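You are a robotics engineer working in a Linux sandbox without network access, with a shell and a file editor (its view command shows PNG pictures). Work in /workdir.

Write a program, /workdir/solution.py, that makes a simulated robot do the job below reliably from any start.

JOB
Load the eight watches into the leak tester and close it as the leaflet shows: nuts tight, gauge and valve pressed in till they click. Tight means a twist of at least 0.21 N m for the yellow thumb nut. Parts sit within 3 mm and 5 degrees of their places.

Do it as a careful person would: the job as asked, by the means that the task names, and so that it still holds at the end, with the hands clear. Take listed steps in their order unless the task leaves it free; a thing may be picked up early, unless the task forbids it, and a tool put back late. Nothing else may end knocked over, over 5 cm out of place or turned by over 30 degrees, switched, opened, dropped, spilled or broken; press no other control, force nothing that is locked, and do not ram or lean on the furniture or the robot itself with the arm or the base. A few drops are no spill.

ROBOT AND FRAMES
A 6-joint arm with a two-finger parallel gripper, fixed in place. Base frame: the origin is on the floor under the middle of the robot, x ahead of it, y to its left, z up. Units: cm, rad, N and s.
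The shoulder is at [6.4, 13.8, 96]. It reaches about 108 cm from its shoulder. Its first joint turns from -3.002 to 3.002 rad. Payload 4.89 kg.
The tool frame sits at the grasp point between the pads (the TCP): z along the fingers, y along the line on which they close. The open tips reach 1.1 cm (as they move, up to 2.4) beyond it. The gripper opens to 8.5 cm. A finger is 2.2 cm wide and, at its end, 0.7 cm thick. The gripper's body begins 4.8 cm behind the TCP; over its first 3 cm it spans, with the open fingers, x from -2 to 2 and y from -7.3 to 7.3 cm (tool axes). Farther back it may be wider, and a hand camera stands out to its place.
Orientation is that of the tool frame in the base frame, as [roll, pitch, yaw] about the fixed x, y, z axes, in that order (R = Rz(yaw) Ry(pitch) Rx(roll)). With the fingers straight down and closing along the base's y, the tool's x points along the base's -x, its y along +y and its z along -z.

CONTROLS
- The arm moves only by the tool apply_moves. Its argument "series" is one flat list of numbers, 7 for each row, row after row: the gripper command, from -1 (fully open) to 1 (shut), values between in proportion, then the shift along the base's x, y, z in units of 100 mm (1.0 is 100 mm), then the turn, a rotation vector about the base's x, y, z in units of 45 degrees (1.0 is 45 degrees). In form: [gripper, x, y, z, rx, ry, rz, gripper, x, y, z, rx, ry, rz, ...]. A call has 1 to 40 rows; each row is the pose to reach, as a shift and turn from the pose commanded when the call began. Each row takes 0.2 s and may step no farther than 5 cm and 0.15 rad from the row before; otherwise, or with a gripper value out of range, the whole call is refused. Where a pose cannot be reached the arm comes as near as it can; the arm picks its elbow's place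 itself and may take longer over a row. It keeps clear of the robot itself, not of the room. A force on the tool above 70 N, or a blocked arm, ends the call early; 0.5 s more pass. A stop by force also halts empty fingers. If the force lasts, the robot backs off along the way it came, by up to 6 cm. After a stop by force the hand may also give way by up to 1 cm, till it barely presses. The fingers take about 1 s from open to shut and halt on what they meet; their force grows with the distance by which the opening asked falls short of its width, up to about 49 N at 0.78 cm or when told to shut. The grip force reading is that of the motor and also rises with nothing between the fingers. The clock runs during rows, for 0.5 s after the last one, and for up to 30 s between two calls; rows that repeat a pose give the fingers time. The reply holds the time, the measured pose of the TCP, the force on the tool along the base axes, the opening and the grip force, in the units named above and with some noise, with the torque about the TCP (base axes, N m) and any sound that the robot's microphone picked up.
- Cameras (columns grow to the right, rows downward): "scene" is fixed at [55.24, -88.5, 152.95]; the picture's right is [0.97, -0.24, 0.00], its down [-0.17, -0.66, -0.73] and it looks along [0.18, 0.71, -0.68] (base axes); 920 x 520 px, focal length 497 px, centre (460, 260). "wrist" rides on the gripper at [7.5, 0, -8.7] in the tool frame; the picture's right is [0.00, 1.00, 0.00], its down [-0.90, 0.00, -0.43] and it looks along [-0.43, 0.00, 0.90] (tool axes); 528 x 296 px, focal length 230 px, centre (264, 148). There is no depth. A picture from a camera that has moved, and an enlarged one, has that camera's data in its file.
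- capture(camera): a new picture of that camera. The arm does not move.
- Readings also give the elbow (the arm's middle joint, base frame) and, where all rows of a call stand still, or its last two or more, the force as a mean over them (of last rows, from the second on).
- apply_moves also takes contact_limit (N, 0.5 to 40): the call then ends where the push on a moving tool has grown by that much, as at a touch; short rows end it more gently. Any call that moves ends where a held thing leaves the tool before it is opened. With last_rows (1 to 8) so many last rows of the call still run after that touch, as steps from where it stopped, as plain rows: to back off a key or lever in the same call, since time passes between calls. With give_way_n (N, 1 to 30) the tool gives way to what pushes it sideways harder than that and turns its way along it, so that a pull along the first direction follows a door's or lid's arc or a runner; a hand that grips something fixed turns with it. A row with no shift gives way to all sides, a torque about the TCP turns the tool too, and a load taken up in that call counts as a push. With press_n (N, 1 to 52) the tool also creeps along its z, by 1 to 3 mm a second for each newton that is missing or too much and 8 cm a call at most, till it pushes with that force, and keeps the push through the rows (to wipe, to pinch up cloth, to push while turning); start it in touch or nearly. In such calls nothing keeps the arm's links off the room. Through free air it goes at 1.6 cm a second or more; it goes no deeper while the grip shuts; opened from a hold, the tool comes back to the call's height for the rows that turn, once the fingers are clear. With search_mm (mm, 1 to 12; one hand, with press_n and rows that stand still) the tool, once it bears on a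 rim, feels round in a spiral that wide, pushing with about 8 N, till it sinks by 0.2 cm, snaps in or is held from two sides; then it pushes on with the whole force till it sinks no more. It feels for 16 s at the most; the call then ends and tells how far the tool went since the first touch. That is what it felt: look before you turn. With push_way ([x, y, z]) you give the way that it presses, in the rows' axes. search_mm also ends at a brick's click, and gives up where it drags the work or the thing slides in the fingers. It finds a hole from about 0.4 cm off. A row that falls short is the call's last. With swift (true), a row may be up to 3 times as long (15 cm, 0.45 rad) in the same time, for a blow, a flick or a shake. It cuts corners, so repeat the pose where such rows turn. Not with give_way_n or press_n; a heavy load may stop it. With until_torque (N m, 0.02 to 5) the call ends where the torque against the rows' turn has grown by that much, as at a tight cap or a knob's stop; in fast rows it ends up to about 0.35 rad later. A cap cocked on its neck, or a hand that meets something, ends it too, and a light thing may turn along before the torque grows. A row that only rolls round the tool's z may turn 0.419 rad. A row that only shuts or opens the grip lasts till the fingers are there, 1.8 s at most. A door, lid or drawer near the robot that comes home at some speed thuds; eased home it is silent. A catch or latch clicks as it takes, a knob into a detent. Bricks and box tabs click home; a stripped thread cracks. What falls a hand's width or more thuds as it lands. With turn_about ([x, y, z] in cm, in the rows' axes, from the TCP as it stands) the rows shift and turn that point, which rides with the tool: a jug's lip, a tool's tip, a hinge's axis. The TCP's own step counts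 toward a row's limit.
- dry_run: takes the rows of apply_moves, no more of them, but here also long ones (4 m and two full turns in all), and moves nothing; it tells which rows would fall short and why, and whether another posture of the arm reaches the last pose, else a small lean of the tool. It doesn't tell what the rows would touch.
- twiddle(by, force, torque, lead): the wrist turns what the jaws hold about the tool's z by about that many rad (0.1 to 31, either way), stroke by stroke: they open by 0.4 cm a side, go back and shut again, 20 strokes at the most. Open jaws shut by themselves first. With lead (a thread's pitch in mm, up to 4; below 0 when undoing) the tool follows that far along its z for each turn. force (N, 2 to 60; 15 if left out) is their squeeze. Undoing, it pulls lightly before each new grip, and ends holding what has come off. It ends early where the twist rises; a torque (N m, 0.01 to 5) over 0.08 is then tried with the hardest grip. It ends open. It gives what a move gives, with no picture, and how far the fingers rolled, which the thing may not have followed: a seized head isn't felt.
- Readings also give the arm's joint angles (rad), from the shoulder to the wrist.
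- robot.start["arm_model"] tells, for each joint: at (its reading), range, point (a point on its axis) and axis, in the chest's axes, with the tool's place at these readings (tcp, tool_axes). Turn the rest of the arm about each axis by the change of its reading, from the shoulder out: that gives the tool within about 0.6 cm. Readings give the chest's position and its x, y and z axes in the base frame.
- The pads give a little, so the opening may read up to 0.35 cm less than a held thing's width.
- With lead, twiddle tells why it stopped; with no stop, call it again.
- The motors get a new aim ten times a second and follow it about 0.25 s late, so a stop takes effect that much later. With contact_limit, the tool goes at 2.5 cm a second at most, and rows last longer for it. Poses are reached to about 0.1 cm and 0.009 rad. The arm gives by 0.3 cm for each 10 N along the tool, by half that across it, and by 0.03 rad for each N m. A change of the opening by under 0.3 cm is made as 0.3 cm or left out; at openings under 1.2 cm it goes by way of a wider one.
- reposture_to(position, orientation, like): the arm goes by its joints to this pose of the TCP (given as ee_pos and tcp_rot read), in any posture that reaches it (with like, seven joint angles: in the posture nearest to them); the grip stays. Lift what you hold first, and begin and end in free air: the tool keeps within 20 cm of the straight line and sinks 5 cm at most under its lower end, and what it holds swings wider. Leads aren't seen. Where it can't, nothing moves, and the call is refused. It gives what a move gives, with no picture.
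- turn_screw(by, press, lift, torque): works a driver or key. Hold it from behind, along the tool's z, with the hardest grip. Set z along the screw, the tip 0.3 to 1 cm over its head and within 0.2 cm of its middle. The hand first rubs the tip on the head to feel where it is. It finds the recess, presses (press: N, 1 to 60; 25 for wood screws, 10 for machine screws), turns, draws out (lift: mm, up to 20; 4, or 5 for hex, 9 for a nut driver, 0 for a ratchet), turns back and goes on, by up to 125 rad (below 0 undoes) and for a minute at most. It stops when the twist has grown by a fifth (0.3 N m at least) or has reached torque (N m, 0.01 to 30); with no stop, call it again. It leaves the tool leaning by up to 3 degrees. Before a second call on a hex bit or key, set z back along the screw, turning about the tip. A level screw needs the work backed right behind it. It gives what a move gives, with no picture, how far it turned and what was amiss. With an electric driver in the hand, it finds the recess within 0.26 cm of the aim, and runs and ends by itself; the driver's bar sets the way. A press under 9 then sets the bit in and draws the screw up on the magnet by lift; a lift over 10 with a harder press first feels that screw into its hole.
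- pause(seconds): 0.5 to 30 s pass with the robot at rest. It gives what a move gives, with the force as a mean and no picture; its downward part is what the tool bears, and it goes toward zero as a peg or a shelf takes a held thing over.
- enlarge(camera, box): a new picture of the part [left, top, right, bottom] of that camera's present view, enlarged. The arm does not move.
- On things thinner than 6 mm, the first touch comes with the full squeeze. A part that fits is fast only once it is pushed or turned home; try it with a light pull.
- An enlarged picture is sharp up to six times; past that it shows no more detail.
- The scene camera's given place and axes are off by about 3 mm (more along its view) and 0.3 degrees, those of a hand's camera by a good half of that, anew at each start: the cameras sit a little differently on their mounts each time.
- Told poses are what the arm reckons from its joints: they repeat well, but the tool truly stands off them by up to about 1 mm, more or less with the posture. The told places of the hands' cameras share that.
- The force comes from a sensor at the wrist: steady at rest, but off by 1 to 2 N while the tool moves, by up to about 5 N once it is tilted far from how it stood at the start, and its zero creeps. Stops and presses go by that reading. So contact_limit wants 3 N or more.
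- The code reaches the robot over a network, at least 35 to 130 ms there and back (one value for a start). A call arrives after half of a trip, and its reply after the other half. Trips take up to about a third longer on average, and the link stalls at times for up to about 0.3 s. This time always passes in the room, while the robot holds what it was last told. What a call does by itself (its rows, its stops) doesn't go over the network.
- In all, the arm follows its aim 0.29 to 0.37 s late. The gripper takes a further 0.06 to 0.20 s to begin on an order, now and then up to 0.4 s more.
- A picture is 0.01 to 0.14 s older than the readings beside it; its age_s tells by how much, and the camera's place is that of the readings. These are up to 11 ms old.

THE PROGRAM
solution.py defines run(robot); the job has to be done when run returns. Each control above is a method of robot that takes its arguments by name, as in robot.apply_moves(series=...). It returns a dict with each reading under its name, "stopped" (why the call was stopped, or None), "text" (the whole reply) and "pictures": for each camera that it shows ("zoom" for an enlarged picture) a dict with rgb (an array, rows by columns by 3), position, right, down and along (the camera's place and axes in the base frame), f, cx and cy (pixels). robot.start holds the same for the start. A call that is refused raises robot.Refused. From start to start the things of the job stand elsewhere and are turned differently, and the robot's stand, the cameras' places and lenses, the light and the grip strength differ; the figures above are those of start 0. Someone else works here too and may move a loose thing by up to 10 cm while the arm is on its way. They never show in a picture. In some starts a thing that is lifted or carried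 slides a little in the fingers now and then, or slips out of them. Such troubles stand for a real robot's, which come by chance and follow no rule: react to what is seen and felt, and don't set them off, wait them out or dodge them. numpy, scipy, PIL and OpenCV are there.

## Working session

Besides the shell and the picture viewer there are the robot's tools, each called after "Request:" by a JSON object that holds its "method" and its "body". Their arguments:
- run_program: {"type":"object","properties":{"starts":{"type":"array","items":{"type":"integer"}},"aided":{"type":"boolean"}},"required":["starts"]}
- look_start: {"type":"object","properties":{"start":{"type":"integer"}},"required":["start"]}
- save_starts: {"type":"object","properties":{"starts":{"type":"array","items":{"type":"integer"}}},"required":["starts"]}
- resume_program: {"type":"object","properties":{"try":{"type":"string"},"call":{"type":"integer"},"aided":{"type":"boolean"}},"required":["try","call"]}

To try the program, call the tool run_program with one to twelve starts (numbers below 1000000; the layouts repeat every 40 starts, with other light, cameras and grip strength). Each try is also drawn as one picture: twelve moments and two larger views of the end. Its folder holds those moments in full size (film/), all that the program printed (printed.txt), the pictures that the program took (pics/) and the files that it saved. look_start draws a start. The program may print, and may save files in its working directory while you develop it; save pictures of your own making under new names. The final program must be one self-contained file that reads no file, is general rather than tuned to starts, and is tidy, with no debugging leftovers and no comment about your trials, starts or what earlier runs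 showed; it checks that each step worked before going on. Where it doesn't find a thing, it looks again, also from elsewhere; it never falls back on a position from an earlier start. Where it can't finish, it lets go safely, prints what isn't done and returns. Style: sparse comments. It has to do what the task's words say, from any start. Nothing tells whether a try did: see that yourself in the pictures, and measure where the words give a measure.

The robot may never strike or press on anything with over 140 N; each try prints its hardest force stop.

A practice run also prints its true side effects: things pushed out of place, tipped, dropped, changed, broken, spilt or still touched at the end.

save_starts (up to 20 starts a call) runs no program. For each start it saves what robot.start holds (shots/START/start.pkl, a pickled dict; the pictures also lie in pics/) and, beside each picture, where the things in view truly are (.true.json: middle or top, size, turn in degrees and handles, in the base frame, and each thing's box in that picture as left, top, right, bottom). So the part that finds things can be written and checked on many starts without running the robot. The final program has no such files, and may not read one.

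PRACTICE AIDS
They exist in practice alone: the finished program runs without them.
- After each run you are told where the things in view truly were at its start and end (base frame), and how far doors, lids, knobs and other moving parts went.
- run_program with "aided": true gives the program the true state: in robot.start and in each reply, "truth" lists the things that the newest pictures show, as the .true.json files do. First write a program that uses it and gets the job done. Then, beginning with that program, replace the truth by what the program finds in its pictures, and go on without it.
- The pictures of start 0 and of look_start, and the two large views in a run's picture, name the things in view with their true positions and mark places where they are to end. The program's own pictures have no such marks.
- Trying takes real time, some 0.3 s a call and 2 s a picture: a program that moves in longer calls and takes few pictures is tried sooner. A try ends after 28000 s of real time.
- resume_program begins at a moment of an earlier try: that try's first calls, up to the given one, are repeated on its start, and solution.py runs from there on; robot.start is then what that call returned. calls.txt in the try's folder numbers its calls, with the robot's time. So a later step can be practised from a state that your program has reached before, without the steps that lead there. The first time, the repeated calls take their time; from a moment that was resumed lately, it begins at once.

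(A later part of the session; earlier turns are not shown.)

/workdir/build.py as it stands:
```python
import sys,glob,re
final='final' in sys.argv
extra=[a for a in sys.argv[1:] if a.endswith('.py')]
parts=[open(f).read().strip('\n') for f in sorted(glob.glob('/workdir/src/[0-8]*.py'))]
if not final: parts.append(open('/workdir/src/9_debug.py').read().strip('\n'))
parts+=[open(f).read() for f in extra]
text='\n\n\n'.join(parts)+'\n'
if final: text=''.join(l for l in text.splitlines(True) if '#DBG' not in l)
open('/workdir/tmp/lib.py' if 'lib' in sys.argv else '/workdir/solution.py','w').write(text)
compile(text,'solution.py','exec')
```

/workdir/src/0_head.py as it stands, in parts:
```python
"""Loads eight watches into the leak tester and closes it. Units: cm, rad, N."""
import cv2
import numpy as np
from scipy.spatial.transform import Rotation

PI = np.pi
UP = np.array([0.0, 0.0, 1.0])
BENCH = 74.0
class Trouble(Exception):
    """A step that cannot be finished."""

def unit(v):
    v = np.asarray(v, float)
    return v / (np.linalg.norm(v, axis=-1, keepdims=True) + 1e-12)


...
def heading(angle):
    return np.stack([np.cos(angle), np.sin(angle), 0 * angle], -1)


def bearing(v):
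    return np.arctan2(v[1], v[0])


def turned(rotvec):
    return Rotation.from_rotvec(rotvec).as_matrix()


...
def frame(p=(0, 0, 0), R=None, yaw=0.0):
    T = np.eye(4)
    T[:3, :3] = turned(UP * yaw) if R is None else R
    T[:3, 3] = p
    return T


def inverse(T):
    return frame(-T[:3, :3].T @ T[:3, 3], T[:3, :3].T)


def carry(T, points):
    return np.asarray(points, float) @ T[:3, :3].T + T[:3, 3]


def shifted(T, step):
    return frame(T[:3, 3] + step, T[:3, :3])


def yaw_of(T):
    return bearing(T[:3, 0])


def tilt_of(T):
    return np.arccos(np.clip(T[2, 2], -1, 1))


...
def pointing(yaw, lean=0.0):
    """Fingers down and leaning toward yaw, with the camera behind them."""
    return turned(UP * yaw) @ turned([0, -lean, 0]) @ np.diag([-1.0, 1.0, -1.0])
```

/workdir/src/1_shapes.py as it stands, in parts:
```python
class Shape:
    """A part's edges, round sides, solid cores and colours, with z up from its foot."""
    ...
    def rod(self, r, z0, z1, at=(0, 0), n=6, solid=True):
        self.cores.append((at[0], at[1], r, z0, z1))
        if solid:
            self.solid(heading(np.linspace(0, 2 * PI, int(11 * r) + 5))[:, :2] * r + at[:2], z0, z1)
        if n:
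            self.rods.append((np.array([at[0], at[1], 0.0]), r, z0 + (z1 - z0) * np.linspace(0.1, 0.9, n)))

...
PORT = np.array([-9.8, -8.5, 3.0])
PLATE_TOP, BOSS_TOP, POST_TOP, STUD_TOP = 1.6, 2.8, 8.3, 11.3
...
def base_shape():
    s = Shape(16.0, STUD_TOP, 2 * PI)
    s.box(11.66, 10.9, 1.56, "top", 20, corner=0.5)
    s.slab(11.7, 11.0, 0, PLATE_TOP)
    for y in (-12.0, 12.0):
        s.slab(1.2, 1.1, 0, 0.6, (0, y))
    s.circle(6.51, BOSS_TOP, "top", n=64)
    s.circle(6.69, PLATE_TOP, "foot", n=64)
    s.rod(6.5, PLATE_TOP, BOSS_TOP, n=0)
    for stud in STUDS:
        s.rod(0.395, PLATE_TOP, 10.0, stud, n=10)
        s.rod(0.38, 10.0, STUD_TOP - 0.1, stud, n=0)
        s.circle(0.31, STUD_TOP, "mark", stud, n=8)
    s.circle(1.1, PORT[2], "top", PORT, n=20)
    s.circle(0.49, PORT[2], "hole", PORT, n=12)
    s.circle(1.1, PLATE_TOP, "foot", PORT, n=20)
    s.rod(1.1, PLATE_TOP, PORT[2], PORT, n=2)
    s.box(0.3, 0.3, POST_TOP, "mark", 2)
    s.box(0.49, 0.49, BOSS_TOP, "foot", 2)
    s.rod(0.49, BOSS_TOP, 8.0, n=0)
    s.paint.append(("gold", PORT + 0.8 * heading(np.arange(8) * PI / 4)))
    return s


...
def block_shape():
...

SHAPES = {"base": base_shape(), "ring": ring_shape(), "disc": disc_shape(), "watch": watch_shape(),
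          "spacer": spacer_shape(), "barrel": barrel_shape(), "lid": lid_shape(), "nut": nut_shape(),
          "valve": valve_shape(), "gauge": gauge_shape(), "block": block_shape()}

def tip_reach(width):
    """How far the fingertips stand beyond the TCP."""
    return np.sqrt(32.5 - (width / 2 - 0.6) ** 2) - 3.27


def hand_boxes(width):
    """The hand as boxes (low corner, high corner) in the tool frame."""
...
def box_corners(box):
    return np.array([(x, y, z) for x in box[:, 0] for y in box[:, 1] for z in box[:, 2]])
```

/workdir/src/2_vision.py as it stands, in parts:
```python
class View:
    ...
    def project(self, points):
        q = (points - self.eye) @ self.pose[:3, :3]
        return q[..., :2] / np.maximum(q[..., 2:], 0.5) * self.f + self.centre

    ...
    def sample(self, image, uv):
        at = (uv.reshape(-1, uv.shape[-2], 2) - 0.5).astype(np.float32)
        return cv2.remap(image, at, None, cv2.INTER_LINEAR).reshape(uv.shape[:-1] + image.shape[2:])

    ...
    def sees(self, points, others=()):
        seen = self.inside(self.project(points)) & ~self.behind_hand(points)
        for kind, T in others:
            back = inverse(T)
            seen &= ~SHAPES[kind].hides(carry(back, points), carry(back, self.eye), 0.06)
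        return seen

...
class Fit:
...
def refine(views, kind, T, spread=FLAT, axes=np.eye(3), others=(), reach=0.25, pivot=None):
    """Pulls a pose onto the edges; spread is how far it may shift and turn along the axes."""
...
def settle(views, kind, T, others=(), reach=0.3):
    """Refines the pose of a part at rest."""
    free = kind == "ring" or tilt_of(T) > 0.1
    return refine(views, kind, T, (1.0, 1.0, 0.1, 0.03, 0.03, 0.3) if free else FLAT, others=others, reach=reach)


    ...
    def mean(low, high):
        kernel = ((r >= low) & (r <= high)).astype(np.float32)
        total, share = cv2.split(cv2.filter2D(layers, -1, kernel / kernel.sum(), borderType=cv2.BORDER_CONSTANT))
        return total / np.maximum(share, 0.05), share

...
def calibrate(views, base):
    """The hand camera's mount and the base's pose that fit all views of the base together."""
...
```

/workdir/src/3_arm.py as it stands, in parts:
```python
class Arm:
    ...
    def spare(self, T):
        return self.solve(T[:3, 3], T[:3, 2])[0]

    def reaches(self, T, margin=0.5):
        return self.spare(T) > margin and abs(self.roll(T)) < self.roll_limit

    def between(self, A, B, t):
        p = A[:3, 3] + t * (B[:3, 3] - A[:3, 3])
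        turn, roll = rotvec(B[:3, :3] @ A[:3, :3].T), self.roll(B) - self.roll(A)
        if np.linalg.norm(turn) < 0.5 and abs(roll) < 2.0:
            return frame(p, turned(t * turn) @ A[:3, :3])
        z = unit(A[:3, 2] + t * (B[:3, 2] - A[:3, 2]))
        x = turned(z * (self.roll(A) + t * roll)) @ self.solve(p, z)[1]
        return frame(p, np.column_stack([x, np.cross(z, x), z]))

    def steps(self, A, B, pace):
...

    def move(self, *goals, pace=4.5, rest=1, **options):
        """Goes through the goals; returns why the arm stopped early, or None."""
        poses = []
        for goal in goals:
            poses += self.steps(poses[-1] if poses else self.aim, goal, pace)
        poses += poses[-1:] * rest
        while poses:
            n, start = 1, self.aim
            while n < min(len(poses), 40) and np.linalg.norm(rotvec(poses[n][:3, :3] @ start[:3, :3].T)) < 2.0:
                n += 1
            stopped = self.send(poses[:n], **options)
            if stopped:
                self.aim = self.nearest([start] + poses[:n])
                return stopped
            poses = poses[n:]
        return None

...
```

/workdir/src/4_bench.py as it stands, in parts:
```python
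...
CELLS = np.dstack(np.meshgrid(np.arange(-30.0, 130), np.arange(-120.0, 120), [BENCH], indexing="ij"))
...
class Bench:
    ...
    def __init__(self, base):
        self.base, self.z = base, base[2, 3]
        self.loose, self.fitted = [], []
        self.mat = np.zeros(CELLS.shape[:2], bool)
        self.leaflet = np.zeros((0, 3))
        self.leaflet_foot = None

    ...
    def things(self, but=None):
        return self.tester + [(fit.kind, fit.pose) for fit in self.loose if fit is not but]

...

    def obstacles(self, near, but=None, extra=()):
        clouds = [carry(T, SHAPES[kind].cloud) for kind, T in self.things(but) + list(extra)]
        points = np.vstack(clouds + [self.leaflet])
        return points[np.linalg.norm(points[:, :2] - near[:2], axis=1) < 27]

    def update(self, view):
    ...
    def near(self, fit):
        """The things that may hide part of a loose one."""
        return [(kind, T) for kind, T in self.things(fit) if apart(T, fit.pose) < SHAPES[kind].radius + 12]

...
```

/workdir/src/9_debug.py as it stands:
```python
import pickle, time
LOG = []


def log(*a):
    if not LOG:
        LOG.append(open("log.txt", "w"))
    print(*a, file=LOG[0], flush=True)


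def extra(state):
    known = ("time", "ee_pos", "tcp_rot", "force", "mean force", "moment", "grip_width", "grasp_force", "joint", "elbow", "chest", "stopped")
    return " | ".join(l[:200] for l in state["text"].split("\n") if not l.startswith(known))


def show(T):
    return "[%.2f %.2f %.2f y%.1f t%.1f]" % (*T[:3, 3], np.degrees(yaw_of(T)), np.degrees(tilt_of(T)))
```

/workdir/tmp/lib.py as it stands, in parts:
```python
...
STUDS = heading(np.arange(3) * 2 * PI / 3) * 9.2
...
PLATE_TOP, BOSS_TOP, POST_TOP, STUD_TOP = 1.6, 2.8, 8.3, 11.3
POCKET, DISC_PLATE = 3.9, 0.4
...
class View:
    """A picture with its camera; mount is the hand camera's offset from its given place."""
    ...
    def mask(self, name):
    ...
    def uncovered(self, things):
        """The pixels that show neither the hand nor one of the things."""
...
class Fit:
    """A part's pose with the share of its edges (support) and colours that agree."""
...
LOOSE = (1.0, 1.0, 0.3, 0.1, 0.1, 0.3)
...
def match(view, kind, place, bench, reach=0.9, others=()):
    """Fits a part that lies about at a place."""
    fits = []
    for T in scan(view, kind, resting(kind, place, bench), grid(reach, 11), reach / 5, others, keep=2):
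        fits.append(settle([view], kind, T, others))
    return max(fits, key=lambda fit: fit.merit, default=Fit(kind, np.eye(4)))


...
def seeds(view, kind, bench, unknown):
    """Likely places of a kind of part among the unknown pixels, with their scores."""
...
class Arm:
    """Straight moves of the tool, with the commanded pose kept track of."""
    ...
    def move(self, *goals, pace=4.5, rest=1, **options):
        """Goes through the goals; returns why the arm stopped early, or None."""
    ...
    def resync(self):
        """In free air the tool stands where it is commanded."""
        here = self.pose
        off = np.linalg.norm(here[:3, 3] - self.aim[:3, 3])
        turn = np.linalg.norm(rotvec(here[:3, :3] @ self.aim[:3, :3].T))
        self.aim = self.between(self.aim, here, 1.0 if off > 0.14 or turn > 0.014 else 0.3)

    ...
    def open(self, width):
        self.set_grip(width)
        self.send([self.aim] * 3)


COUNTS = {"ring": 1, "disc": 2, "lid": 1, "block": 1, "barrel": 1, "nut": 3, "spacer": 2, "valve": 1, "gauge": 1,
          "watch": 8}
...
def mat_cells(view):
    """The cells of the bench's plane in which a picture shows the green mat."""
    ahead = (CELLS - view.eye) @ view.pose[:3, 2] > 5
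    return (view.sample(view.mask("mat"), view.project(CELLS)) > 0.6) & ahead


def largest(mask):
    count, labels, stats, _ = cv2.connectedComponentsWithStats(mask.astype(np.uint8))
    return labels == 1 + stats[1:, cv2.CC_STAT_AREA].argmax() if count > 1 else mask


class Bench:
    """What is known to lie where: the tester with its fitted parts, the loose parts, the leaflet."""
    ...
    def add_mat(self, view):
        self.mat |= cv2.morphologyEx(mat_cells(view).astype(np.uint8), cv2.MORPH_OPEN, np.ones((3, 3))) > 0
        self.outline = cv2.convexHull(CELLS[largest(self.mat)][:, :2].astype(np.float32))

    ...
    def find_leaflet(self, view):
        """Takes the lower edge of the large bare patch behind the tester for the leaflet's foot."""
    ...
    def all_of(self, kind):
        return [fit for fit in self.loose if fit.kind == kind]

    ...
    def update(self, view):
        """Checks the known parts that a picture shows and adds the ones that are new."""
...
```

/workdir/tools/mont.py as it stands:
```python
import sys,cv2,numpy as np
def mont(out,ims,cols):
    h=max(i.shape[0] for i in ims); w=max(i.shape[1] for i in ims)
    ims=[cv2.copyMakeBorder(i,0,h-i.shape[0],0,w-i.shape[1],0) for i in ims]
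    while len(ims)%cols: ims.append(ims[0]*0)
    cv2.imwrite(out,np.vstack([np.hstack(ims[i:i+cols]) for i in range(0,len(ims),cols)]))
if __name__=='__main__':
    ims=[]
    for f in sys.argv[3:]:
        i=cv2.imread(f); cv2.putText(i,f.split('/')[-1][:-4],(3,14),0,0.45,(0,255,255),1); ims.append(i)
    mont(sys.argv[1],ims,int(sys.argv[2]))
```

View /workdir/tmp/a.png

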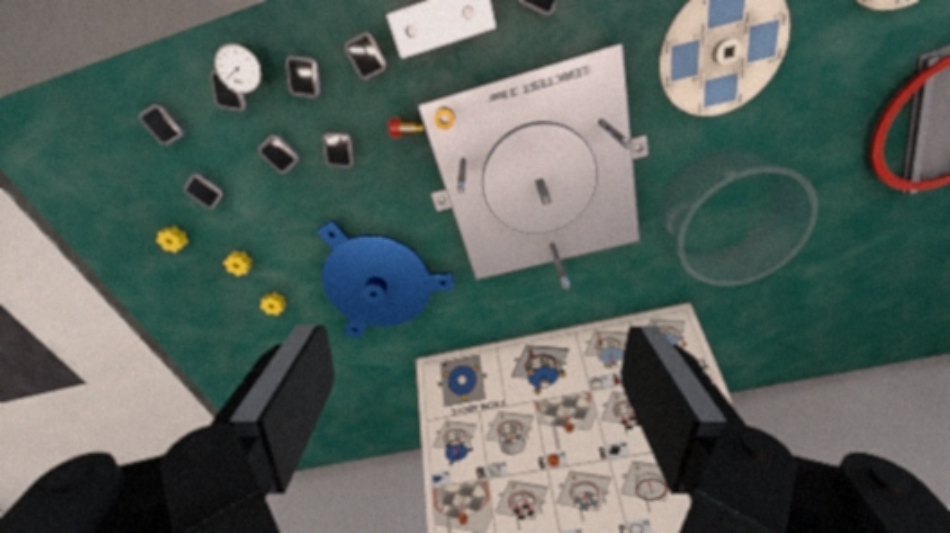

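```bash
cd /workdir; python3 build.py lib; cd tmp; python3 - <<'E'
from lib import *
S=pickle.load(open('/workdir/runs/009_start45/survey.pkl','rb'))
v=View(S['over'],tool=S['over']['tool'])
for p,c in seeds(v,'base',74,v.uncovered([])):
    print(p,c,match(v,'base',p,74,reach=2.0))
cv2.imwrite('a.png',v.mask('mat')*255)
E
```

```text
[ 82.58378344 -13.          75.6       ] 0.82062423 base[80.79 -13.40 74.00 y-0.2 t0.0] s0.85 c0.11 n295
[114.58378344 -30.          75.6       ] 0.67403483 base[112.26 -27.62 74.00 y-108.3 t0.0] s0.28 c0.00 n292
[114.08378344 -19.          75.6       ] 0.55063516 base[115.21 -17.40 74.00 y85.6 t0.1] s0.28 c0.00 n268
[ 76.58378344 -83.5         75.6       ] 0.5215552 base[77.84 -81.90 74.00 y46.6 t0.0] s0.07 c1.00 n151
[ 89.58378344 -43.          75.6       ] 0.5159071 base[90.52 -44.98 74.00 y0.3 t0.0] s0.16 c1.00 n276[ WARN:0@1.556] global loadsave.cpp:1063 imwrite_ Unsupported depth image for selected encoder is fallbacked to CV_8U.
```

View /workdir/tmp/a.png

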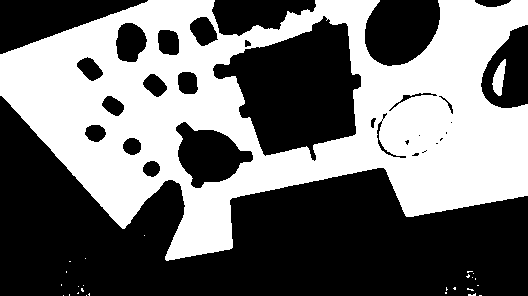

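```bash
cd /workdir; cat > src/5_plan.py <<'E'
# Width between the pads, height of the fingertips over the foot, distance from the axis, number of headings.
HOLDS = {"ring": (0.94, 0.08, 7.28, 24), "barrel": (0.61, 5.3, 7.145, 24), "disc": (2.4, 0.85, 0, 4),
         "watch": (3.9, 0.52, 0, 2), "spacer": (2.4, 0.25, 0, 12), "lid": (3.0, 1.5, 0, 12),
         "nut": (2.9, 0.55, 0, 14), "gauge": (4.4, 2.0, 0, 12), "valve": (2.0, 2.2, 0, 12)}
LEANS = (0.0, 0.15, 0.3, 0.45, 0.6, 0.75, 0.9)
HUB = 3.0


class Grip:
    """A way to hold a part: the tool's pose in the part's frame, the part's width, and a cost."""

    def __init__(self, tool, width, cost):
        self.tool, self.width, self.cost = tool, width, cost


def pinch(spot, yaw, lean, width):
    """The tool with the lowest corner of its pads at the height of a spot and the pads over it."""
    R = pointing(yaw, lean)
    tip = spot + heading(yaw) * 1.1 * np.cos(lean) * np.clip(lean / 0.8, -1, 1) + UP * 1.1 * abs(np.sin(lean))
    return frame(tip - R[:, 2] * tip_reach(width), R)


def grips(kind, pose, final):
    """The ways to take a part, cheapest first; final ones are those by which it can be fitted."""
    width, low, radius, count = HOLDS[kind]
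    found = []
    if tilt_of(pose) > 0.4:
        middle = carry(pose, UP * (3.1 if kind == "valve" else 2.8))
        for lean in np.arange(-0.6, 0.9, 0.1):
            rest = abs(tilt_of(pose) - lean)
            depth = 0.85 if kind == "valve" else 0.9 + 0.6 * abs(np.sin(lean))
            for side in (1, -1):
                tool = pinch(middle - UP * depth, bearing(-side * pose[:3, 2]), side * lean, width)
                if rest < 0.87 or not final:
                    cost = 0.5 * abs(lean) + (1.2 * rest if final else 0) + 0.1 * (side * lean > 0)
                    found.append(Grip(inverse(pose) @ tool, width, cost))
        return sorted(found, key=lambda grip: grip.cost)
    if not final and kind in ("watch", "disc"):
        count *= 2
    leans = LEANS if not final else LEANS[:5] if kind in ("lid", "gauge", "valve") else LEANS[:1]
    for lean in {side * lean for lean in leans for side in (1, -1)}:
        for k in range(count):
            yaw = k * 2 * PI / count
            across = 3.3 if kind == "watch" and count == 4 and k % 2 else width
            height = 0.15 if kind in ("watch", "spacer", "nut") and not final else low
            for offset in {radius, -radius}:
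                tool = pinch(heading(yaw + PI / 2) * offset + UP * height, yaw, lean, across)
                found.append(Grip(tool, across, 2 * abs(lean) + 0.1 * (lean < 0) + 0.2 * (across != width)))
    return sorted(found, key=lambda grip: grip.cost)


def distance_to_hand(T, width, points):
    if not len(points):
        return 9.0
    local, boxes = carry(inverse(T), points)[:, None], hand_boxes(width)
    outside = np.maximum(np.maximum(boxes[:, 0] - local, local - boxes[:, 1]), 0)
    return np.sqrt((outside ** 2).sum(2).min())


def hand_corners(width):
    return np.vstack([box_corners(box) for box in hand_boxes(width)])


def room(T, width, gap, points, floor):
    """The clearance of the hand coming down to a pose with a gap on either side of a part."""
    corners = carry(T, hand_corners(width))
    tips, rest = corners[:8, 2].min(), corners[16:32, 2].min()
    rest = min(rest, corners[48:, 2].min())
    points = points[points[:, 2] > min(tips, rest - 1.0) - 0.02]
    clear = [distance_to_hand(shifted(T, UP * h), width + 2 * gap, points) for h in (0, 2.5, 6)]
    return min(*clear, distance_to_hand(T, width, points), rest - floor - 0.5, 1.5)


class Plan:
    """How a part is taken (with a gap at each finger) and where it is put."""

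    def __init__(self, part, grip, gap, goal, cost, final):
        self.part, self.grip, self.gap, self.goal, self.cost, self.final = part, grip, gap, goal, cost, final


class Planner:
    """Chooses grips that the arm reaches and that keep the hand clear of all else."""

    def __init__(self, arm, bench):
        self.arm, self.bench = arm, bench

    def pick_cost(self, pose, grip, points):
        """The cost of a pick and the gap to leave at each finger."""
        T = pose @ grip.tool
        if self.arm.reaches(T, 1.0) and self.arm.reaches(shifted(T, UP * 4), 0.6):
            for gap in (0.8, 0.4):
                clear = room(T, grip.width, gap, points, self.bench.z)
                if clear > 0.3:
                    return 0.3 / clear + (0.8 - gap) + self.roll_cost(T), gap
        return np.inf, 0.0

    def roll_cost(self, T):
        roll = abs(self.arm.roll(T))
        return 0.04 * roll + max(0.0, roll - 2.7)

    def best_goal(self, kind, grip, goals, others=()):
        """The cheapest of a part's allowed poses for a grip, with its cost."""
        best = np.inf, None
        for goal in goals:
            T = (shifted(goal, UP * (BOSS_TOP - PLATE_TOP)) if kind == "ring" else goal) @ grip.tool
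            cost = self.roll_cost(T) + 0.2 * max(0.0, 3.0 - self.arm.spare(T))
            if cost + 0.2 < best[0] and self.arm.reaches(T, -3.0 if kind == "nut" else 1.0):
                points = self.bench.obstacles(goal[:3, 3], others)
                points = points[np.linalg.norm(points[:, :2] - goal[:2, 3], axis=1) > 0.8]
                clear = room(T, grip.width, 0.3, points, self.bench.z)
                if clear > 0.25 and cost + 0.3 / clear < best[0]:
                    best = cost + 0.3 / clear, goal
        return best

    def direct(self, part, goals, pose=None):
        """The best plan that takes a part straight to one of its goals."""
        pose, best = part.pose if pose is None else pose, None
        points = self.bench.obstacles(pose[:3, 3], self.bench.things(part))
        for grip in grips(part.kind, pose, True):
            if best and grip.cost + 0.4 >= best.cost:
                break
            cost, gap = self.pick_cost(pose, grip, points)
            if cost + grip.cost + 0.2 < (best.cost if best else np.inf):
                more, goal = self.best_goal(part.kind, grip, goals, self.bench.things(part))
                if cost + grip.cost + more < (best.cost if best else np.inf):
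                    best = Plan(part, grip, gap, goal, cost + grip.cost + more, True)
        return best

    def free_poses(self, part, grip):
        """Resting poses on clear spots of the mat at which a grip can be let go, nearest first."""
        for spot in self.bench.free_spots(part, self.arm.hip)[:25]:
            points = self.bench.obstacles(spot, self.bench.things(part))
            for turn in np.array([0, 1, -1, 2, -2, 3, -3, 4, -4, 5, -5, 6]) * PI / 6:
                pose = frame(spot, yaw=turn) @ frame(-part.middle * [1, 1, 0] - UP * self.bench.z) @ part.pose
                if part.kind == "ring":
                    pose[2, 3] = self.bench.z
                T = pose @ grip.tool
                if self.arm.reaches(T, 3.0) and room(T, grip.width, 0.8, points, self.bench.z) > 1.2:
                    yield pose

    def indirect(self, part, goals):
        """A plan that lays a part down where it can be taken afresh for one of its goals."""
        points = self.bench.obstacles(part.middle, self.bench.things(part))
        choices = [(*self.pick_cost(part.pose, grip, points), grip) for grip in grips(part.kind, part.pose, False)]
        for cost, gap, grip in sorted(choices, key=lambda choice: choice[0] + choice[2].cost)[:4]:
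            if np.isfinite(cost):
                for pose in islice(self.free_poses(part, grip), 30):
                    if not goals or self.direct(part, goals, pose):
                        return Plan(part, grip, gap, pose, cost + grip.cost, False)
        return None
E
python3 - <<'E'
import re
p='/workdir/src/0_head.py'; s=open(p).read()
s=s.replace('import cv2\n','from itertools import islice\n\nimport cv2\n')
s=s.replace('''def unit(v):''','''class Slipped(Exception):
    """The held part has left the fingers."""


def unit(v):''')
open(p,'w').write(s)
p='/workdir/src/4_bench.py'; s=open(p).read()
s=s.replace('''    def obstacles(self, near, but=None, extra=()):
        clouds = [carry(T, SHAPES[kind].cloud) for kind, T in self.things(but) + list(extra)]
        points = np.vstack(clouds + [self.leaflet])
        return points[np.linalg.norm(points[:, :2] - near[:2], axis=1) < 27]
''','''    def obstacles(self, near, things, reach=25.0):
        points = np.vstack([carry(T, SHAPES[kind].cloud) for kind, T in things] + [self.leaflet])
        return points[np.linalg.norm(points[:, :2] - near[:2], axis=1) < reach]

    def free_spots(self, part, hip):
        """Clear places on the mat that are easy to reach, the ones nearest to a part first."""
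        taken = ~self.mat
        cells = np.round(self.obstacles(hip, self.things(part), 150.0)[:, :2] - CELLS[0, 0, :2]).astype(int)
        taken[tuple(np.clip(cells, 0, np.array(taken.shape) - 1).T)] = True
        space = cv2.distanceTransform((~taken).astype(np.uint8), cv2.DIST_L2, 5)[::2, ::2] - SHAPES[part.kind].radius
        spots, away = CELLS[::2, ::2] * [1, 1, 0] + UP * self.z, np.linalg.norm(CELLS[::2, ::2, :2] - hip[:2], axis=2)
        cost = np.linalg.norm(spots - part.middle, axis=2) - 6 * np.minimum(space, 5.0)
        good = (space > 2.0) & (away > 50) & (away < 86)
        return spots[good][np.argsort(cost[good])]
''')
s=s.replace('''        self.loose, self.fitted = [], []''','''        self.loose, self.fitted, self.fixed = [], [], []''')
s=s.replace('''return self.tester + [(fit.kind''','''return self.tester + self.fixed + [(fit.kind''')
open(p,'w').write(s)
p='/workdir/src/1_shapes.py'; s=open(p).read()
s=s.replace('''SHAPES = {''','''def stand_shape():
    s = Shape(7.7, 1.3)
    s.rod(7.7, 0, 1.25, n=0)
    return s


SHAPES = {''').replace('"block": block_shape()}','"block": block_shape(), "stand": stand_shape()}')
s=s.replace('''    s.paint.append(("gold", PORT + 0.8 * heading(np.arange(8) * PI / 4)))\n''','')
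open(p,'w').write(s)
p='/workdir/src/3_arm.py'; s=open(p).read()
s=s.replace('''    def between(self''','''    def within(self, T, margin=0.8):
        """A pose drawn toward the robot until it is within reach."""
        for _ in range(12):
            lack = margin - self.spare(T)
            if lack > 0.01:
                T = shifted(T, -lack * heading(bearing(T[:3, 3] - self.hip)))
        return T

    def between(self''')
s=s.replace('''            poses += self.steps(poses[-1] if poses else self.aim, goal, pace)
''','''            poses += self.steps(poses[-1] if poses else self.aim, goal, pace)
        poses = [self.within(T, 0.1) for T in poses]
''').replace('pace=4.5','pace=4.0')
open(p,'w').write(s)
E
sed -n 1,40p runs/009_start3/calls.txt; cat runs/008_start2/printed.txt | head -30
```

```text
1 1.7 s apply_moves
2 1.8 s capture
3 4.3 s apply_moves
4 4.4 s enlarge
5 6.2 s apply_moves
6 6.2 s enlarge
7 9.2 s apply_moves
8 9.2 s enlarge
9 11.0 s apply_moves
10 11.1 s enlarge
11 13.9 s apply_moves
12 14.0 s enlarge
13 14.9 s apply_moves
14 15.0 s enlarge
```

```bash
cd /workdir; cat > src/6_hand.py <<'E'
CRUISE = 13.3


class Hand:
    """The gripper with its camera: looks, travels, takes and lets go."""

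    def __init__(self, robot):
        self.robot, self.arm = robot, Arm(robot)
        self.optics = View(robot.start["pictures"]["wrist"])
        self.lens = inverse(self.arm.pose) @ self.optics.given
        self.mount, self.gain = np.eye(4), 1.0
        self.bench, self.held = None, None

    def look(self, point=None, span=0.0):
        """A picture, enlarged so that it shows a span on all sides of a point."""
        if point is None:
            picture = self.robot.capture(camera="wrist")["pictures"]["wrist"]
        else:
            q, size = carry(inverse(self.arm.pose @ self.lens @ self.mount), point), self.optics.size
            half = np.clip(span * self.optics.f / q[2] / size[1], 1 / 12, 0.49) * size
            middle = np.clip(q[:2] / q[2] * self.optics.f + self.optics.centre, half, size - half)
            box = [float(v) for v in (*(middle - half), *(middle + half))]
            picture = self.robot.enlarge(camera="wrist", box=box)["pictures"]["zoom"]
        return View(picture, self.mount, self.gain, self.arm.pose, self.arm.width)

    def facing(self, point, distance, yaw, lean=0.0):
        """A tool pose from which the camera has a point in clear view, drawn in if out of reach."""
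        for more in np.arange(0.0, 0.7, 0.1):
            R = turned(heading(bearing(point - self.arm.hip) - PI / 2) * more) @ pointing(yaw, lean)
            T = frame(point - R @ (self.lens[:3, 3] + distance * unit([-0.24, 0, 0.97])), R)
            if self.arm.spare(T) > 1.0:
                break
        return self.arm.within(T, 1.0)

    @property
    def load(self):
        """The held part where it is now."""
        return [(self.held.kind, self.arm.pose @ self.held.pose)] if self.held else []

    def body(self):
        """Points of the hand and its load, in the tool frame."""
        points = np.vstack([hand_corners(self.arm.width), hand_corners(1.0)[:8]])
        if self.held:
            points = np.vstack([points, carry(self.held.pose, np.vstack(SHAPES[self.held.kind].pieces or [SHAPES[self.held.kind].cloud])[::2])])
        return points

    def raised(self, T):
        lack = self.bench.z + CRUISE - carry(T, self.body())[:, 2].min()
        return shifted(T, UP * max(lack, 0.0))

    def go(self, *goals, **options):
        stopped = self.arm.move(*goals, **options)
        if self.held and self.arm.width < self.held.width - min(0.5, 0.6 * self.held.width) or self.held and stopped and "left" in stopped:
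            raise Slipped
        return stopped

    def travel(self, goal):
        """Goes up, across above everything on the bench, and down to a goal."""
        arm, body = self.arm, self.body()
        start, end = self.raised(arm.aim), self.raised(goal)
        for pull in (0.0, 6.0, 12.0, 20.0):
            ends = [shifted(T, -pull * heading(bearing(T[:3, 3] - arm.hip))) for T in (start, end)]
            way = [arm.within(self.raised(T)) for T in [ends[0]] + arm.steps(*ends, 3.8)]
            if self.leaflet_gap(way, body) > min(3.0, self.leaflet_gap([start, end], body) - 0.1):
                break
        path = [shifted(arm.aim, UP * min(4.0, start[2, 3] - arm.aim[2, 3])), arm.within(start), *way, arm.within(end)]
        if end[2, 3] > goal[2, 3] + 4.0:
            path.append(shifted(goal, UP * 4.0))
        path = [b for a, b in zip([arm.aim] + path, path + [goal]) if np.linalg.norm(a - b) > 0.01]
        if path and self.go(*path):
            raise Trouble("the arm was stopped on its way")
        arm.resync()

    def leaflet_gap(self, poses, body):
        if not len(self.bench.leaflet):
            return np.inf
        return cKDTree(self.bench.leaflet).query(np.vstack([carry(T, body) for T in poses]))[0].min()

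    def views_of(self, kind, T):
        shape = SHAPES[kind]
        view = self.look(carry(T, UP * shape.height / 2), shape.radius + 1.0)
        spots = carry(T, STUDS + UP * 1.26) if kind == "lid" else carry(T, [UP * 1.6]) if kind == "disc" else []
        return [view] + [self.look(spot, 2.2) for spot in spots if view.sees(spot[None], [(kind, shifted(T, -0.2 * UP))])[0]]

    def close_on(self, part, grip):
        """Shuts the fingers and tells whether the part is between them."""
        self.arm.open(0.0)
        log("closed", self.arm.width, self.arm.state["grasp_force"])  #DBG
        if not max(grip.width - 0.5, 0.15) < self.arm.width < grip.width + 0.3:
            return False
        tool = self.arm.pose
        views = self.views_of(part.kind, tool @ inverse(grip.tool))
        fit = settle(views, part.kind, part.pose, self.bench.near(part), reach=0.3)
        free = refine(views, part.kind, fit.pose, LOOSE, others=self.bench.near(part), reach=0.1)
        log("gripped", fit, "free", free, "in tool", show(inverse(tool) @ fit.pose @ grip.tool))  #DBG
        keep("grip", views, part.kind, fit.pose)  #DBG
        self.held = Fit(part.kind, inverse(tool) @ fit.pose)
        self.held.width, self.held.bias, self.held.views = self.arm.width, inverse(free.pose) @ fit.pose, views
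        self.bench.loose.remove(part)
        return True

    def check_load(self):
        """Measures how the part sits in the fingers now."""
        held, tool = self.held, self.arm.pose
        views = self.views_of(held.kind, tool @ held.pose)
        fit = refine(views, held.kind, tool @ held.pose, LOOSE, reach=0.3)
        now = inverse(tool) @ fit.pose @ held.bias
        log("in hand", fit, "change", show(inverse(held.pose) @ now))  #DBG
        keep("hand", views, held.kind, tool @ held.pose)  #DBG
        return views

    def lower(self, goal, start, force=6.0):
        """Brings the load down from a height above its goal till it touches; returns the height left."""
        back = inverse(self.held.pose)
        self.go(shifted(goal, UP * start) @ back)
        log("  off", np.round(self.arm.pose[:3, 3] - self.arm.aim[:3, 3], 3))  #DBG
        self.go(shifted(goal, -UP * 0.5) @ back, pace=0.4, contact_limit=force, rest=0)
        log("lowered", show(inverse(goal) @ self.load[0][1]))  #DBG
        return self.load[0][1][2, 3] - goal[2, 3]

    def let_go(self, gap=0.3):
        self.arm.open(self.held.width + 0.2 + 2 * gap)
        self.held = None

    def withdraw(self):
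        self.travel(self.arm.within(self.raised(self.arm.aim)))
E
cat > src/7_job.py <<'E'
class Job:
    def __init__(self, robot):
        self.robot, self.hand = robot, Hand(robot)
        self.arm, self.bench, self.planner = self.hand.arm, None, None
        self.done = []

    def find_tester(self):
        hand, scene = self.hand, View(self.robot.start["pictures"]["scene"])
        mat = largest(mat_cells(scene))
        centre = np.median(CELLS[mat], axis=0) if mat.sum() > 500 else np.array([80.0, 0.0, BENCH])
        ahead = bearing(centre - self.arm.hip)
        for inward, aside in ((12, 0), (4, 25), (4, -25), (22, 0), (12, 50), (12, -50)):
            point = centre - inward * heading(ahead) + aside * heading(ahead + PI / 2)
            self.arm.move(hand.facing(point, 52, bearing(point - self.arm.hip), 0.1))
            view = hand.look()
            fits = [match(view, "base", place, BENCH, 2.0) for place, _ in seeds(view, "base", BENCH, view.uncovered([]))]
            fits = [fit for fit in fits if fit.support > 0.55 and fit.seen > 200]
            log("base", fits)  #DBG
            if fits:
                base = max(fits, key=lambda fit: fit.support).pose
                plate = view.project(carry(base, heading(np.arange(24) * PI / 12) * 8 + UP * PLATE_TOP))
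                grey = np.median(view.sample(view.rgb, plate), axis=0)
                hand.gain = grey.mean() / grey
                hand.bench = self.bench = Bench(base)
                self.planner, view = Planner(self.arm, self.bench), hand.look()
                self.bench.add_mat(scene)
                self.bench.add_mat(view)
                self.bench.find_leaflet(view)
                return
        raise Trouble("the tester was not found")

    def calibrate_camera(self):
        hand, base, views = self.hand, self.bench.base, []
        for yaw, lean in ((-1.5, 0.0), (-0.8, 0.5), (0.0, 0.0), (0.8, 0.5), (1.5, 0.0), (2.6, -0.45)):
            hand.travel(hand.raised(hand.facing(carry(base, UP * 2), 27, yaw_of(base) + yaw, lean)))
            views.append(hand.look())
        hand.mount, self.bench.base = calibrate(views, base)
        self.bench.z = self.bench.base[2, 3]
        log("base", show(self.bench.base))  #DBG
        keep("calib", views, "base", self.bench.base)  #DBG

    def scout(self, point, distance, yaw):
        self.hand.travel(self.hand.raised(self.hand.facing(point, distance, yaw, 0.05)))
        view = self.hand.look(point, 15.5)
        self.bench.add_mat(view)
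        self.bench.update(view)

    def survey(self):
        base = self.bench.base
        for spot in ((-13, 36), (8, 36), (8, -3), (-13, -3), (-13, -43), (8, -43)):
            self.scout(carry(base, (*spot, 0)), 48, yaw_of(base))
        log("map", *["\n   %s r%.2f" % (fit, fit.rank) for fit in sorted(self.bench.loose, key=lambda f: f.kind)])  #DBG

    def choose(self, kind, goals):
        parts = sorted(self.bench.all_of(kind), key=lambda fit: -fit.rank)
        plans = [plan for plan in (self.planner.direct(part, goals) for part in parts[:COUNTS[kind]]) if plan]
        if plans:
            return min(plans, key=lambda plan: plan.cost - plan.part.rank)
        for part in parts:
            plan = self.planner.indirect(part, goals)
            if plan:
                return plan
        raise Trouble("no %s could be found or reached" % kind)

    def take(self, plan):
        """Picks a part up; returns False if things are not as planned."""
        hand, arm, bench, part, grip = self.hand, self.arm, self.bench, plan.part, plan.grip
        planned = part.pose
        hand.travel(arm.within(hand.raised(part.pose @ grip.tool)))
        arm.open(grip.width + 2 * plan.gap)
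        bench.update(hand.look())
        points = bench.obstacles(part.middle, bench.things(part))
        if part not in bench.loose or room(part.pose @ grip.tool, grip.width, plan.gap, points, bench.z) < 0.15:
            return False
        if hand.go(shifted(part.pose @ grip.tool, UP * 3.5), contact_limit=6.0):
            return False
        views = hand.views_of(part.kind, part.pose)
        fit = settle(views, part.kind, part.pose, bench.near(part))
        log("close", fit, "planned", show(planned))  #DBG
        keep("close", views, part.kind, fit.pose)  #DBG
        if fit.merit < 0.4:
            bench.loose.remove(part)
            return False
        part.pose = fit.pose
        pick = part.pose @ grip.tool
        hand.go(shifted(pick, UP * 3.0), rest=0)
        if hand.go(pick, pace=0.5, contact_limit=5.0):
            if arm.pose[2, 3] > pick[2, 3] + 0.25:
                return False
            hand.go(shifted(arm.aim, UP * 0.1))
        if not hand.close_on(part, grip):
            arm.open(grip.width + 2 * plan.gap)
            return False
        if part.kind == "ring" and part.pose[2, 3] > bench.z + 0.6:
            bench.fixed.append(("stand", frame([*part.pose[:2, 3], bench.z])))
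        return True

    def lay(self, goal):
        hand, kind = self.hand, self.hand.held.kind
        hand.travel(shifted(goal, UP * 2.0) @ inverse(hand.held.pose))
        hand.check_load()
        hand.lower(goal, 1.0, 4.0)
        hand.let_go(0.5)
        hand.withdraw()
        fit = Fit(kind, goal)
        fit.rank, fit.scale = 1.3, 1.0
        self.bench.loose.append(fit)

    def install(self, kind, goals, entry):
        for _ in range(6):
            plan = self.choose(kind, goals)
            log("\nplan", kind, plan.final, plan.part, "tool", show(plan.part.pose @ plan.grip.tool), "cost %.2f" % plan.cost, plan.gap, "goal", show(plan.goal))  #DBG
            if not self.take(plan):
                continue
            if not plan.final:
                self.lay(plan.goal)
            elif self.insert(kind, plan.goal, entry):
                return plan.goal
        raise Trouble("the %s could not be fitted" % kind)

    def insert(self, kind, goal, entry):
        hand, bench = self.hand, self.bench
        hand.travel(shifted(goal, UP * (entry + 0.8)) @ inverse(hand.held.pose))
        hand.check_load()
        view = hand.look()
        log("base here", show(inverse(bench.base) @ refine([view], "base", bench.base, others=hand.load + bench.fitted, reach=0.15).pose))  #DBG
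        left = hand.lower(goal, entry + 0.4)
        if kind == "nut":
            for _ in range(4):
                self.arm.state = self.robot.twiddle(by=31.0, force=15.0, torque=0.3, lead=1.25)
                log("twiddle", self.arm.state["text"])  #DBG
                self.arm.aim = self.arm.pose
                if self.arm.state["stopped"]:
                    break
        elif kind in ("valve", "gauge"):
            hand.go(self.arm.aim, rest=6, press_n=40.0, push_way=[0.0, 0.0, -1.0])
            log("pressed", self.arm.state["text"])  #DBG
        elif left > (1.5 if kind == "ring" else 0.3):
            raise Trouble("stuck %.2f" % left)
        hand.let_go()
        hand.withdraw()
        views = hand.views_of(kind, goal)
        fit = refine(views, kind, goal, LOOSE, others=bench.tester, reach=0.3)
        log("placed", fit, show(inverse(goal) @ fit.pose))  #DBG
        keep("placed", views, kind, goal)  #DBG
        bench.fitted.append((kind, settle(views, kind, goal, bench.tester).pose if kind == "disc" else goal))
        return True

    def around(self, z, count, spot=(0, 0)):
        """The poses at a spot of the tester, turned in equal steps."""
        return [self.bench.base @ frame((spot[0], spot[1], z), yaw=k * 2 * PI / count) for k in range(count)]

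    def load_watches(self):
        disc = [T for kind, T in self.bench.fitted if kind == "disc"][-1]
        for _ in range(4):
            pockets = [disc @ frame(heading(a) * POCKET + UP * DISC_PLATE, yaw=a) for a in np.arange(4) * PI / 2]
            taken = [T for kind, T in self.bench.fitted if kind == "watch"]
            self.install("watch", [P for P in pockets if all(np.linalg.norm((P - T)[:3, 3]) > 1.5 for T in taken)], 0.5)

    def on_post(self, kind, z):
        self.install(kind, self.around(z, 4 if kind == "disc" else 12), POST_TOP - z)

    def steps(self):
        return [("the ring", lambda: self.install("ring", self.around(PLATE_TOP, 24), 1.4)),
                ("the lower disc", lambda: self.on_post("disc", 2.8)),
                ("the lower watches", self.load_watches),
                ("the lower spacer", lambda: self.on_post("spacer", 4.4)),
                ("the upper disc", lambda: self.on_post("disc", 5.6)),
                ("the upper watches", self.load_watches),
                ("the upper spacer", lambda: self.on_post("spacer", 7.2)),
                ("the barrel", lambda: self.install("barrel", self.around(2.1, 24), 9.3)),
                ("the lid", lambda: self.install("lid", self.around(8.8, 3), 2.5)),
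                ("the first nut", lambda: self.install("nut", self.around(11.0, 14, STUDS[0]), 0.3)),
                ("the second nut", lambda: self.install("nut", self.around(11.0, 14, STUDS[1]), 0.3)),
                ("the third nut", lambda: self.install("nut", self.around(11.0, 14, STUDS[2]), 0.3)),
                ("the valve", lambda: self.install("valve", self.around(2.0, 24, PORT), 1.0)),
                ("the gauge", lambda: self.install("gauge", self.around(11.3, 12), 1.0))]


def run(robot):
    robot = Counted(robot)  #DBG
    job = resumed(robot) or Job(robot)
    try:
        if not job.bench:
            job.find_tester()
            job.calibrate_camera()
            job.survey()
        for name, step in job.steps()[len(job.done):]:
            checkpoint(job, name)  #DBG
            step()
            job.done.append(name)
    except Trouble as trouble:
        print("Stopped: %s. Not done: %s." % (trouble, ", ".join(name for name, _ in job.steps() if name not in job.done)))
E
sed -i 's/^from scipy.spatial.transform import Rotation/from scipy.spatial import cKDTree\nfrom scipy.spatial.transform import Rotation/' src/0_head.py
cat >> src/9_debug.py <<'E'


KEPT = [0]


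def keep(tag, views, *data):
    KEPT[0] += 1
    slim = [dict(rgb=np.clip(v.rgb, 0, 255).astype(np.uint8), f=v.f, cx=v.centre[0], cy=v.centre[1], position=v.eye, right=v.pose[:3, 0], down=v.pose[:3, 1], along=v.pose[:3, 2], tool=v.tool, width=2 * v.hand[0, 0, 1]) for v in views]
    pickle.dump((slim, *data), open("k%03d_%s_%s.pkl" % (KEPT[0], tag, data[0]), "wb"))


def unkeep(path):
    slim, *data = pickle.load(open(path, "rb"))
    return [[View(p, tool=p["tool"], width=p["width"]) for p in slim], *data]


class Counted:
    def __init__(self, robot):
        self.inner, self.start, self.calls = robot, robot.start, 0
        self.Refused = robot.Refused

    def __getattr__(self, name):
        def call(**k):
            self.calls += 1
            r = getattr(self.inner, name)(**k)
            if r.get("truth"):
                self.truth = r["truth"]
            return r
        return call


def checkpoint(job, name):
    hand, bench = job.hand, job.bench
    state = dict(calls=job.robot.calls, done=job.done, lens=hand.lens, mount=hand.mount, gain=hand.gain, aim=job.arm.aim, grip=job.arm.grip, start=START[0],
                 bench={k: v for k, v in vars(bench).items() if k != "loose"}, loose=[vars(f) for f in bench.loose])
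    pickle.dump(state, open("c%03d.pkl" % job.robot.calls, "wb"))
    log("\n=====", name, "call", job.robot.calls, "time", job.arm.state["time"], "cpu %.0f" % time.process_time())


START = [None]


def resumed(robot):
    if not RESUME:
        START[0] = {k: v for k, v in robot.start.items()}
        return None
    state = pickle.load(open(RESUME, "rb"))
    now, robot.start, robot.calls = robot.start, state["start"], state["calls"]
    START[0] = state["start"]
    job = Job(robot)
    job.done, hand = state["done"], job.hand
    hand.lens, hand.mount, hand.gain, job.arm.aim, job.arm.grip = (state[k] for k in ("lens", "mount", "gain", "aim", "grip"))
    if "ee_pos" in now:
        job.arm.state = now
    hand.bench = job.bench = Bench(state["bench"]["base"])
    vars(job.bench).update(state["bench"])
    for d in state["loose"]:
        job.bench.loose.append(Fit(d["kind"], d["pose"]))
        vars(job.bench.loose[-1]).update(d)
    job.planner = Planner(job.arm, job.bench)
    return job
E
python3 - <<'E'
p='/workdir/build.py'; s=open(p).read()
s=s.replace("parts+=[open(f)","res=[a for a in sys.argv[1:] if a.endswith('.pkl')]\nif not final: parts.append('RESUME = %r' % (os.path.abspath(res[0]) if res else None))\nparts+=[open(f)").replace('import sys,glob,re','import sys,glob,re,os')
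open(p,'w').write(s)
E
python3 build.py
```

```text
(no output)
```

Request:
{"method": "run_program", "body": {"starts": [0], "aided": true}}

```text
start 0: the program ran to its end; ended at 45 s after 28 calls; force stops 0; side effects: none; picture: runs/010_start0/film.png
truly, at the start (base frame, cm): red sealing ring middle [96.0, 37.1, 75.5], turned -9.0 degrees; clear pressure barrel middle [94.7, 15.5, 77.5], turned 153.0 degrees; blue pressure lid middle [91.9, -37.6, 75.7], turned 172.0 degrees; carousel disc middle [73.4, 44.2, 74.8], turned -125.0 degrees; orange spacer middle [73.2, 15.7, 74.6], turned 2.0 degrees; sealed grey watch middle [84.3, -19.6, 74.5], turned 155.0 degrees; sealed grey watch middle [67.6, -18.9, 74.5], turned -157.0 degrees; sealed grey watch middle [66.9, -36.7, 74.5], turned -93.0 degrees; sealed grey watch middle [75.1, -26.3, 74.5], turned -25.0 degrees; carousel disc middle [72.8, 25.7, 74.8], turned 83.0 degrees; orange spacer middle [65.4, 14.0, 74.6], turned 60.0 degrees; sealed grey watch middle [75.5, -17.9, 74.5], turned -101.0 degrees; sealed grey watch middle [68.4, -46.1, 74.5], turned 172.0 degrees; sealed grey watch middle [68.1, -52.6, 74.5], turned 162.0 degrees; sealed grey watch middle [76.5, -40.8, 74.5], turned -72.0 degrees; yellow thumb nut middle [86.5, -58.1, 74.9], turned 74.0 degrees
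truly, at the end (base frame, cm): red sealing ring middle [96.0, 37.1, 75.5], turned -9.0 degrees; clear pressure barrel middle [94.7, 15.5, 77.5], turned 153.0 degrees; blue pressure lid middle [91.9, -37.6, 75.7], turned 172.0 degrees; carousel disc middle [73.4, 44.2, 74.8], turned -125.0 degrees; orange spacer middle [73.2, 15.7, 74.6], turned 2.0 degrees; sealed grey watch middle [84.3, -19.6, 74.5], turned 155.0 degrees; sealed grey watch middle [67.6, -18.9, 74.5], turned -157.0 degrees; sealed grey watch middle [66.9, -36.7, 74.5], turned -93.0 degrees; sealed grey watch middle [75.1, -26.3, 74.5], turned -25.0 degrees; carousel disc middle [72.8, 25.7, 74.8], turned 83.0 degrees; orange spacer middle [65.4, 14.0, 74.6], turned 60.0 degrees; sealed grey watch middle [75.5, -17.9, 74.5], turned -101.0 degrees; sealed grey watch middle [68.4, -46.1, 74.5], turned 172.0 degrees; sealed grey watch middle [68.1, -52.6, 74.5], turned 162.0 degrees; sealed grey watch middle [76.5, -40.8, 74.5], turned -72.0 degrees; yellow thumb nut middle [86.5, -58.1, 74.9], turned 74.0 degrees
Stopped: no ring could be found or reached. Not done: the ring, the lower disc, the lower watches, the lower spacer, the upper disc, the upper watches, the upper spacer, the barrel, the lid, the first nut, the second nut, the third nut, the valve, the gauge.
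```

```bash
cd /workdir; cat runs/010_start0/log.txt | cut -c1-330 | grep -v "^  move"; ls runs/010_start0 runs/010_start0/pics | head -50
```

```text
base [base[85.81 -3.63 74.00 y0.0 t0.0] s0.94 c1.00 n297]
leaflet [23.5  9.   0. ] [ 24.  -18.5   0. ]
calibration [ 0.1393  0.0651  0.1669  0.     -0.0022  0.0018  0.1885  0.0337 -0.0277
 -0.0034] [base[86.00 -3.60 73.97 y-0.2 t0.0] s0.93 c1.00 n234, base[86.00 -3.60 73.97 y-0.2 t0.0] s0.84 c1.00 n275, base[86.00 -3.60 73.97 y-0.2 t0.0] s0.96 c1.00 n233, base[86.00 -3.60 73.97 y-0.2 t0.0] s0.87 c1.00 n231, base[86.00 -3.60 73.97 y-0.2 t0.0] s0.94 c1.00 n218, base[86.00 -3.60 73.97 y-0.2 t0.0] s0.98 c1.00 n253]
base [86.00 -3.60 73.97 y-0.2 t0.0]
map 
   barrel[94.71 15.33 73.98 y0.0 t0.1] s0.89 c1.00 n190 r1.19 
   block[68.63 -8.95 73.97 y-1.1 t0.0] s1.00 c1.00 n84 r1.26 
   disc[72.74 25.58 73.98 y82.5 t0.0] s1.00 c1.00 n200 r1.30 
   disc[73.42 44.10 73.97 y54.8 t0.0] s0.99 c1.00 n200 r1.29 
   gauge[106.59 16.79 74.39 y-3.2 t54.1] s0.48 c1.00 n65 r0.69 
   gauge[98.65 56.70 74.26 y92.7 t49.3] s0.49 c1.00 n79 r0.66 
   gauge[69.62 -1.78 73.97 y0.0 t0.0] s0.65 c1.00 n119 r0.95 
   lid[92.11 -36.16 73.97 y22.1 t0.0] s0.99 c1.00 n209 r1.24 
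   nut[89.72 -20.72 73.97 y20.4 t0.0] s0.98 c1.00 n105 r1.28 
   nut[75.52 -34.25 73.97 y34.0 t0.0] s1.00 c1.00 n38 r1.30 
   nut[86.42 -58.23 73.97 y21.9 t0.0] s1.00 c1.00 n103 r1.30 
   spacer[65.43 13.94 73.97 y-0.0 t0.0] s0.99 c1.00 n85 r1.27 
   spacer[73.20 15.59 73.97 y-0.0 t0.0] s0.98 c1.00 n85 r1.26 
   valve[94.44 38.87 74.63 y153.9 t83.0] s0.94 c1.00 n17 r0.76 
   valve[70.58 5.96 74.59 y-56.5 t82.6] s0.68 c0.76 n126 r0.91 
   watch[101.07 36.59 73.97 y84.8 t0.0] s0.47 c1.00 n104 r0.62 
   watch[84.21 -19.69 73.97 y155.0 t0.0] s0.88 c1.00 n104 r1.18 
   watch[75.13 -26.46 73.97 y155.1 t0.0] s0.95 c1.00 n104 r1.25 
   watch[75.51 -18.03 73.97 y78.6 t0.0] s0.93 c1.00 n104 r1.23 
   watch[67.51 -19.03 73.97 y22.7 t0.0] s0.83 c1.00 n104 r1.13 
   watch[76.50 -40.96 73.97 y107.7 t0.0] s0.91 c1.00 n104 r1.21 
   watch[68.38 -46.21 73.97 y171.9 t0.0] s0.88 c1.00 n104 r1.18 
   watch[66.91 -36.76 73.97 y87.3 t0.0] s0.92 c1.00 n104 r1.17 
   watch[68.00 -52.71 73.97 y162.1 t0.0] s0.86 c1.00 n104 r1.15

===== the ring call 28 time 44.8 cpu 7
runs/010_start0:
c028.pkl
calls.txt
film
film.png
k001_calib_base.pkl
log.txt
pics
printed.txt
solution.py

runs/010_start0/pics:
000_scene.json
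000_scene.png
000_wrist.json
000_wrist.png
002_wrist.json
002_wrist.png
003_wrist.json
003_wrist.png
006_wrist.json
006_wrist.png
008_wrist.json
008_wrist.png
011_wrist.json
011_wrist.png
013_wrist.json
013_wrist.png
016_wrist.json
016_wrist.png
018_wrist.json
018_wrist.png
022_zoom.json
022_zoom.png
024_zoom.json
024_zoom.png
027_zoom.json
027_zoom.png
029_zoom.json
029_zoom.png
032_zoom.json
032_zoom.png
034_zoom.json
034_zoom.png
```

```bash
cd /workdir; python3 tools/mont.py tmp/a.png 2 runs/010_start0/pics/02[2479]_zoom.png runs/010_start0/pics/03[24]_zoom.png
```

```text
(no output)
```

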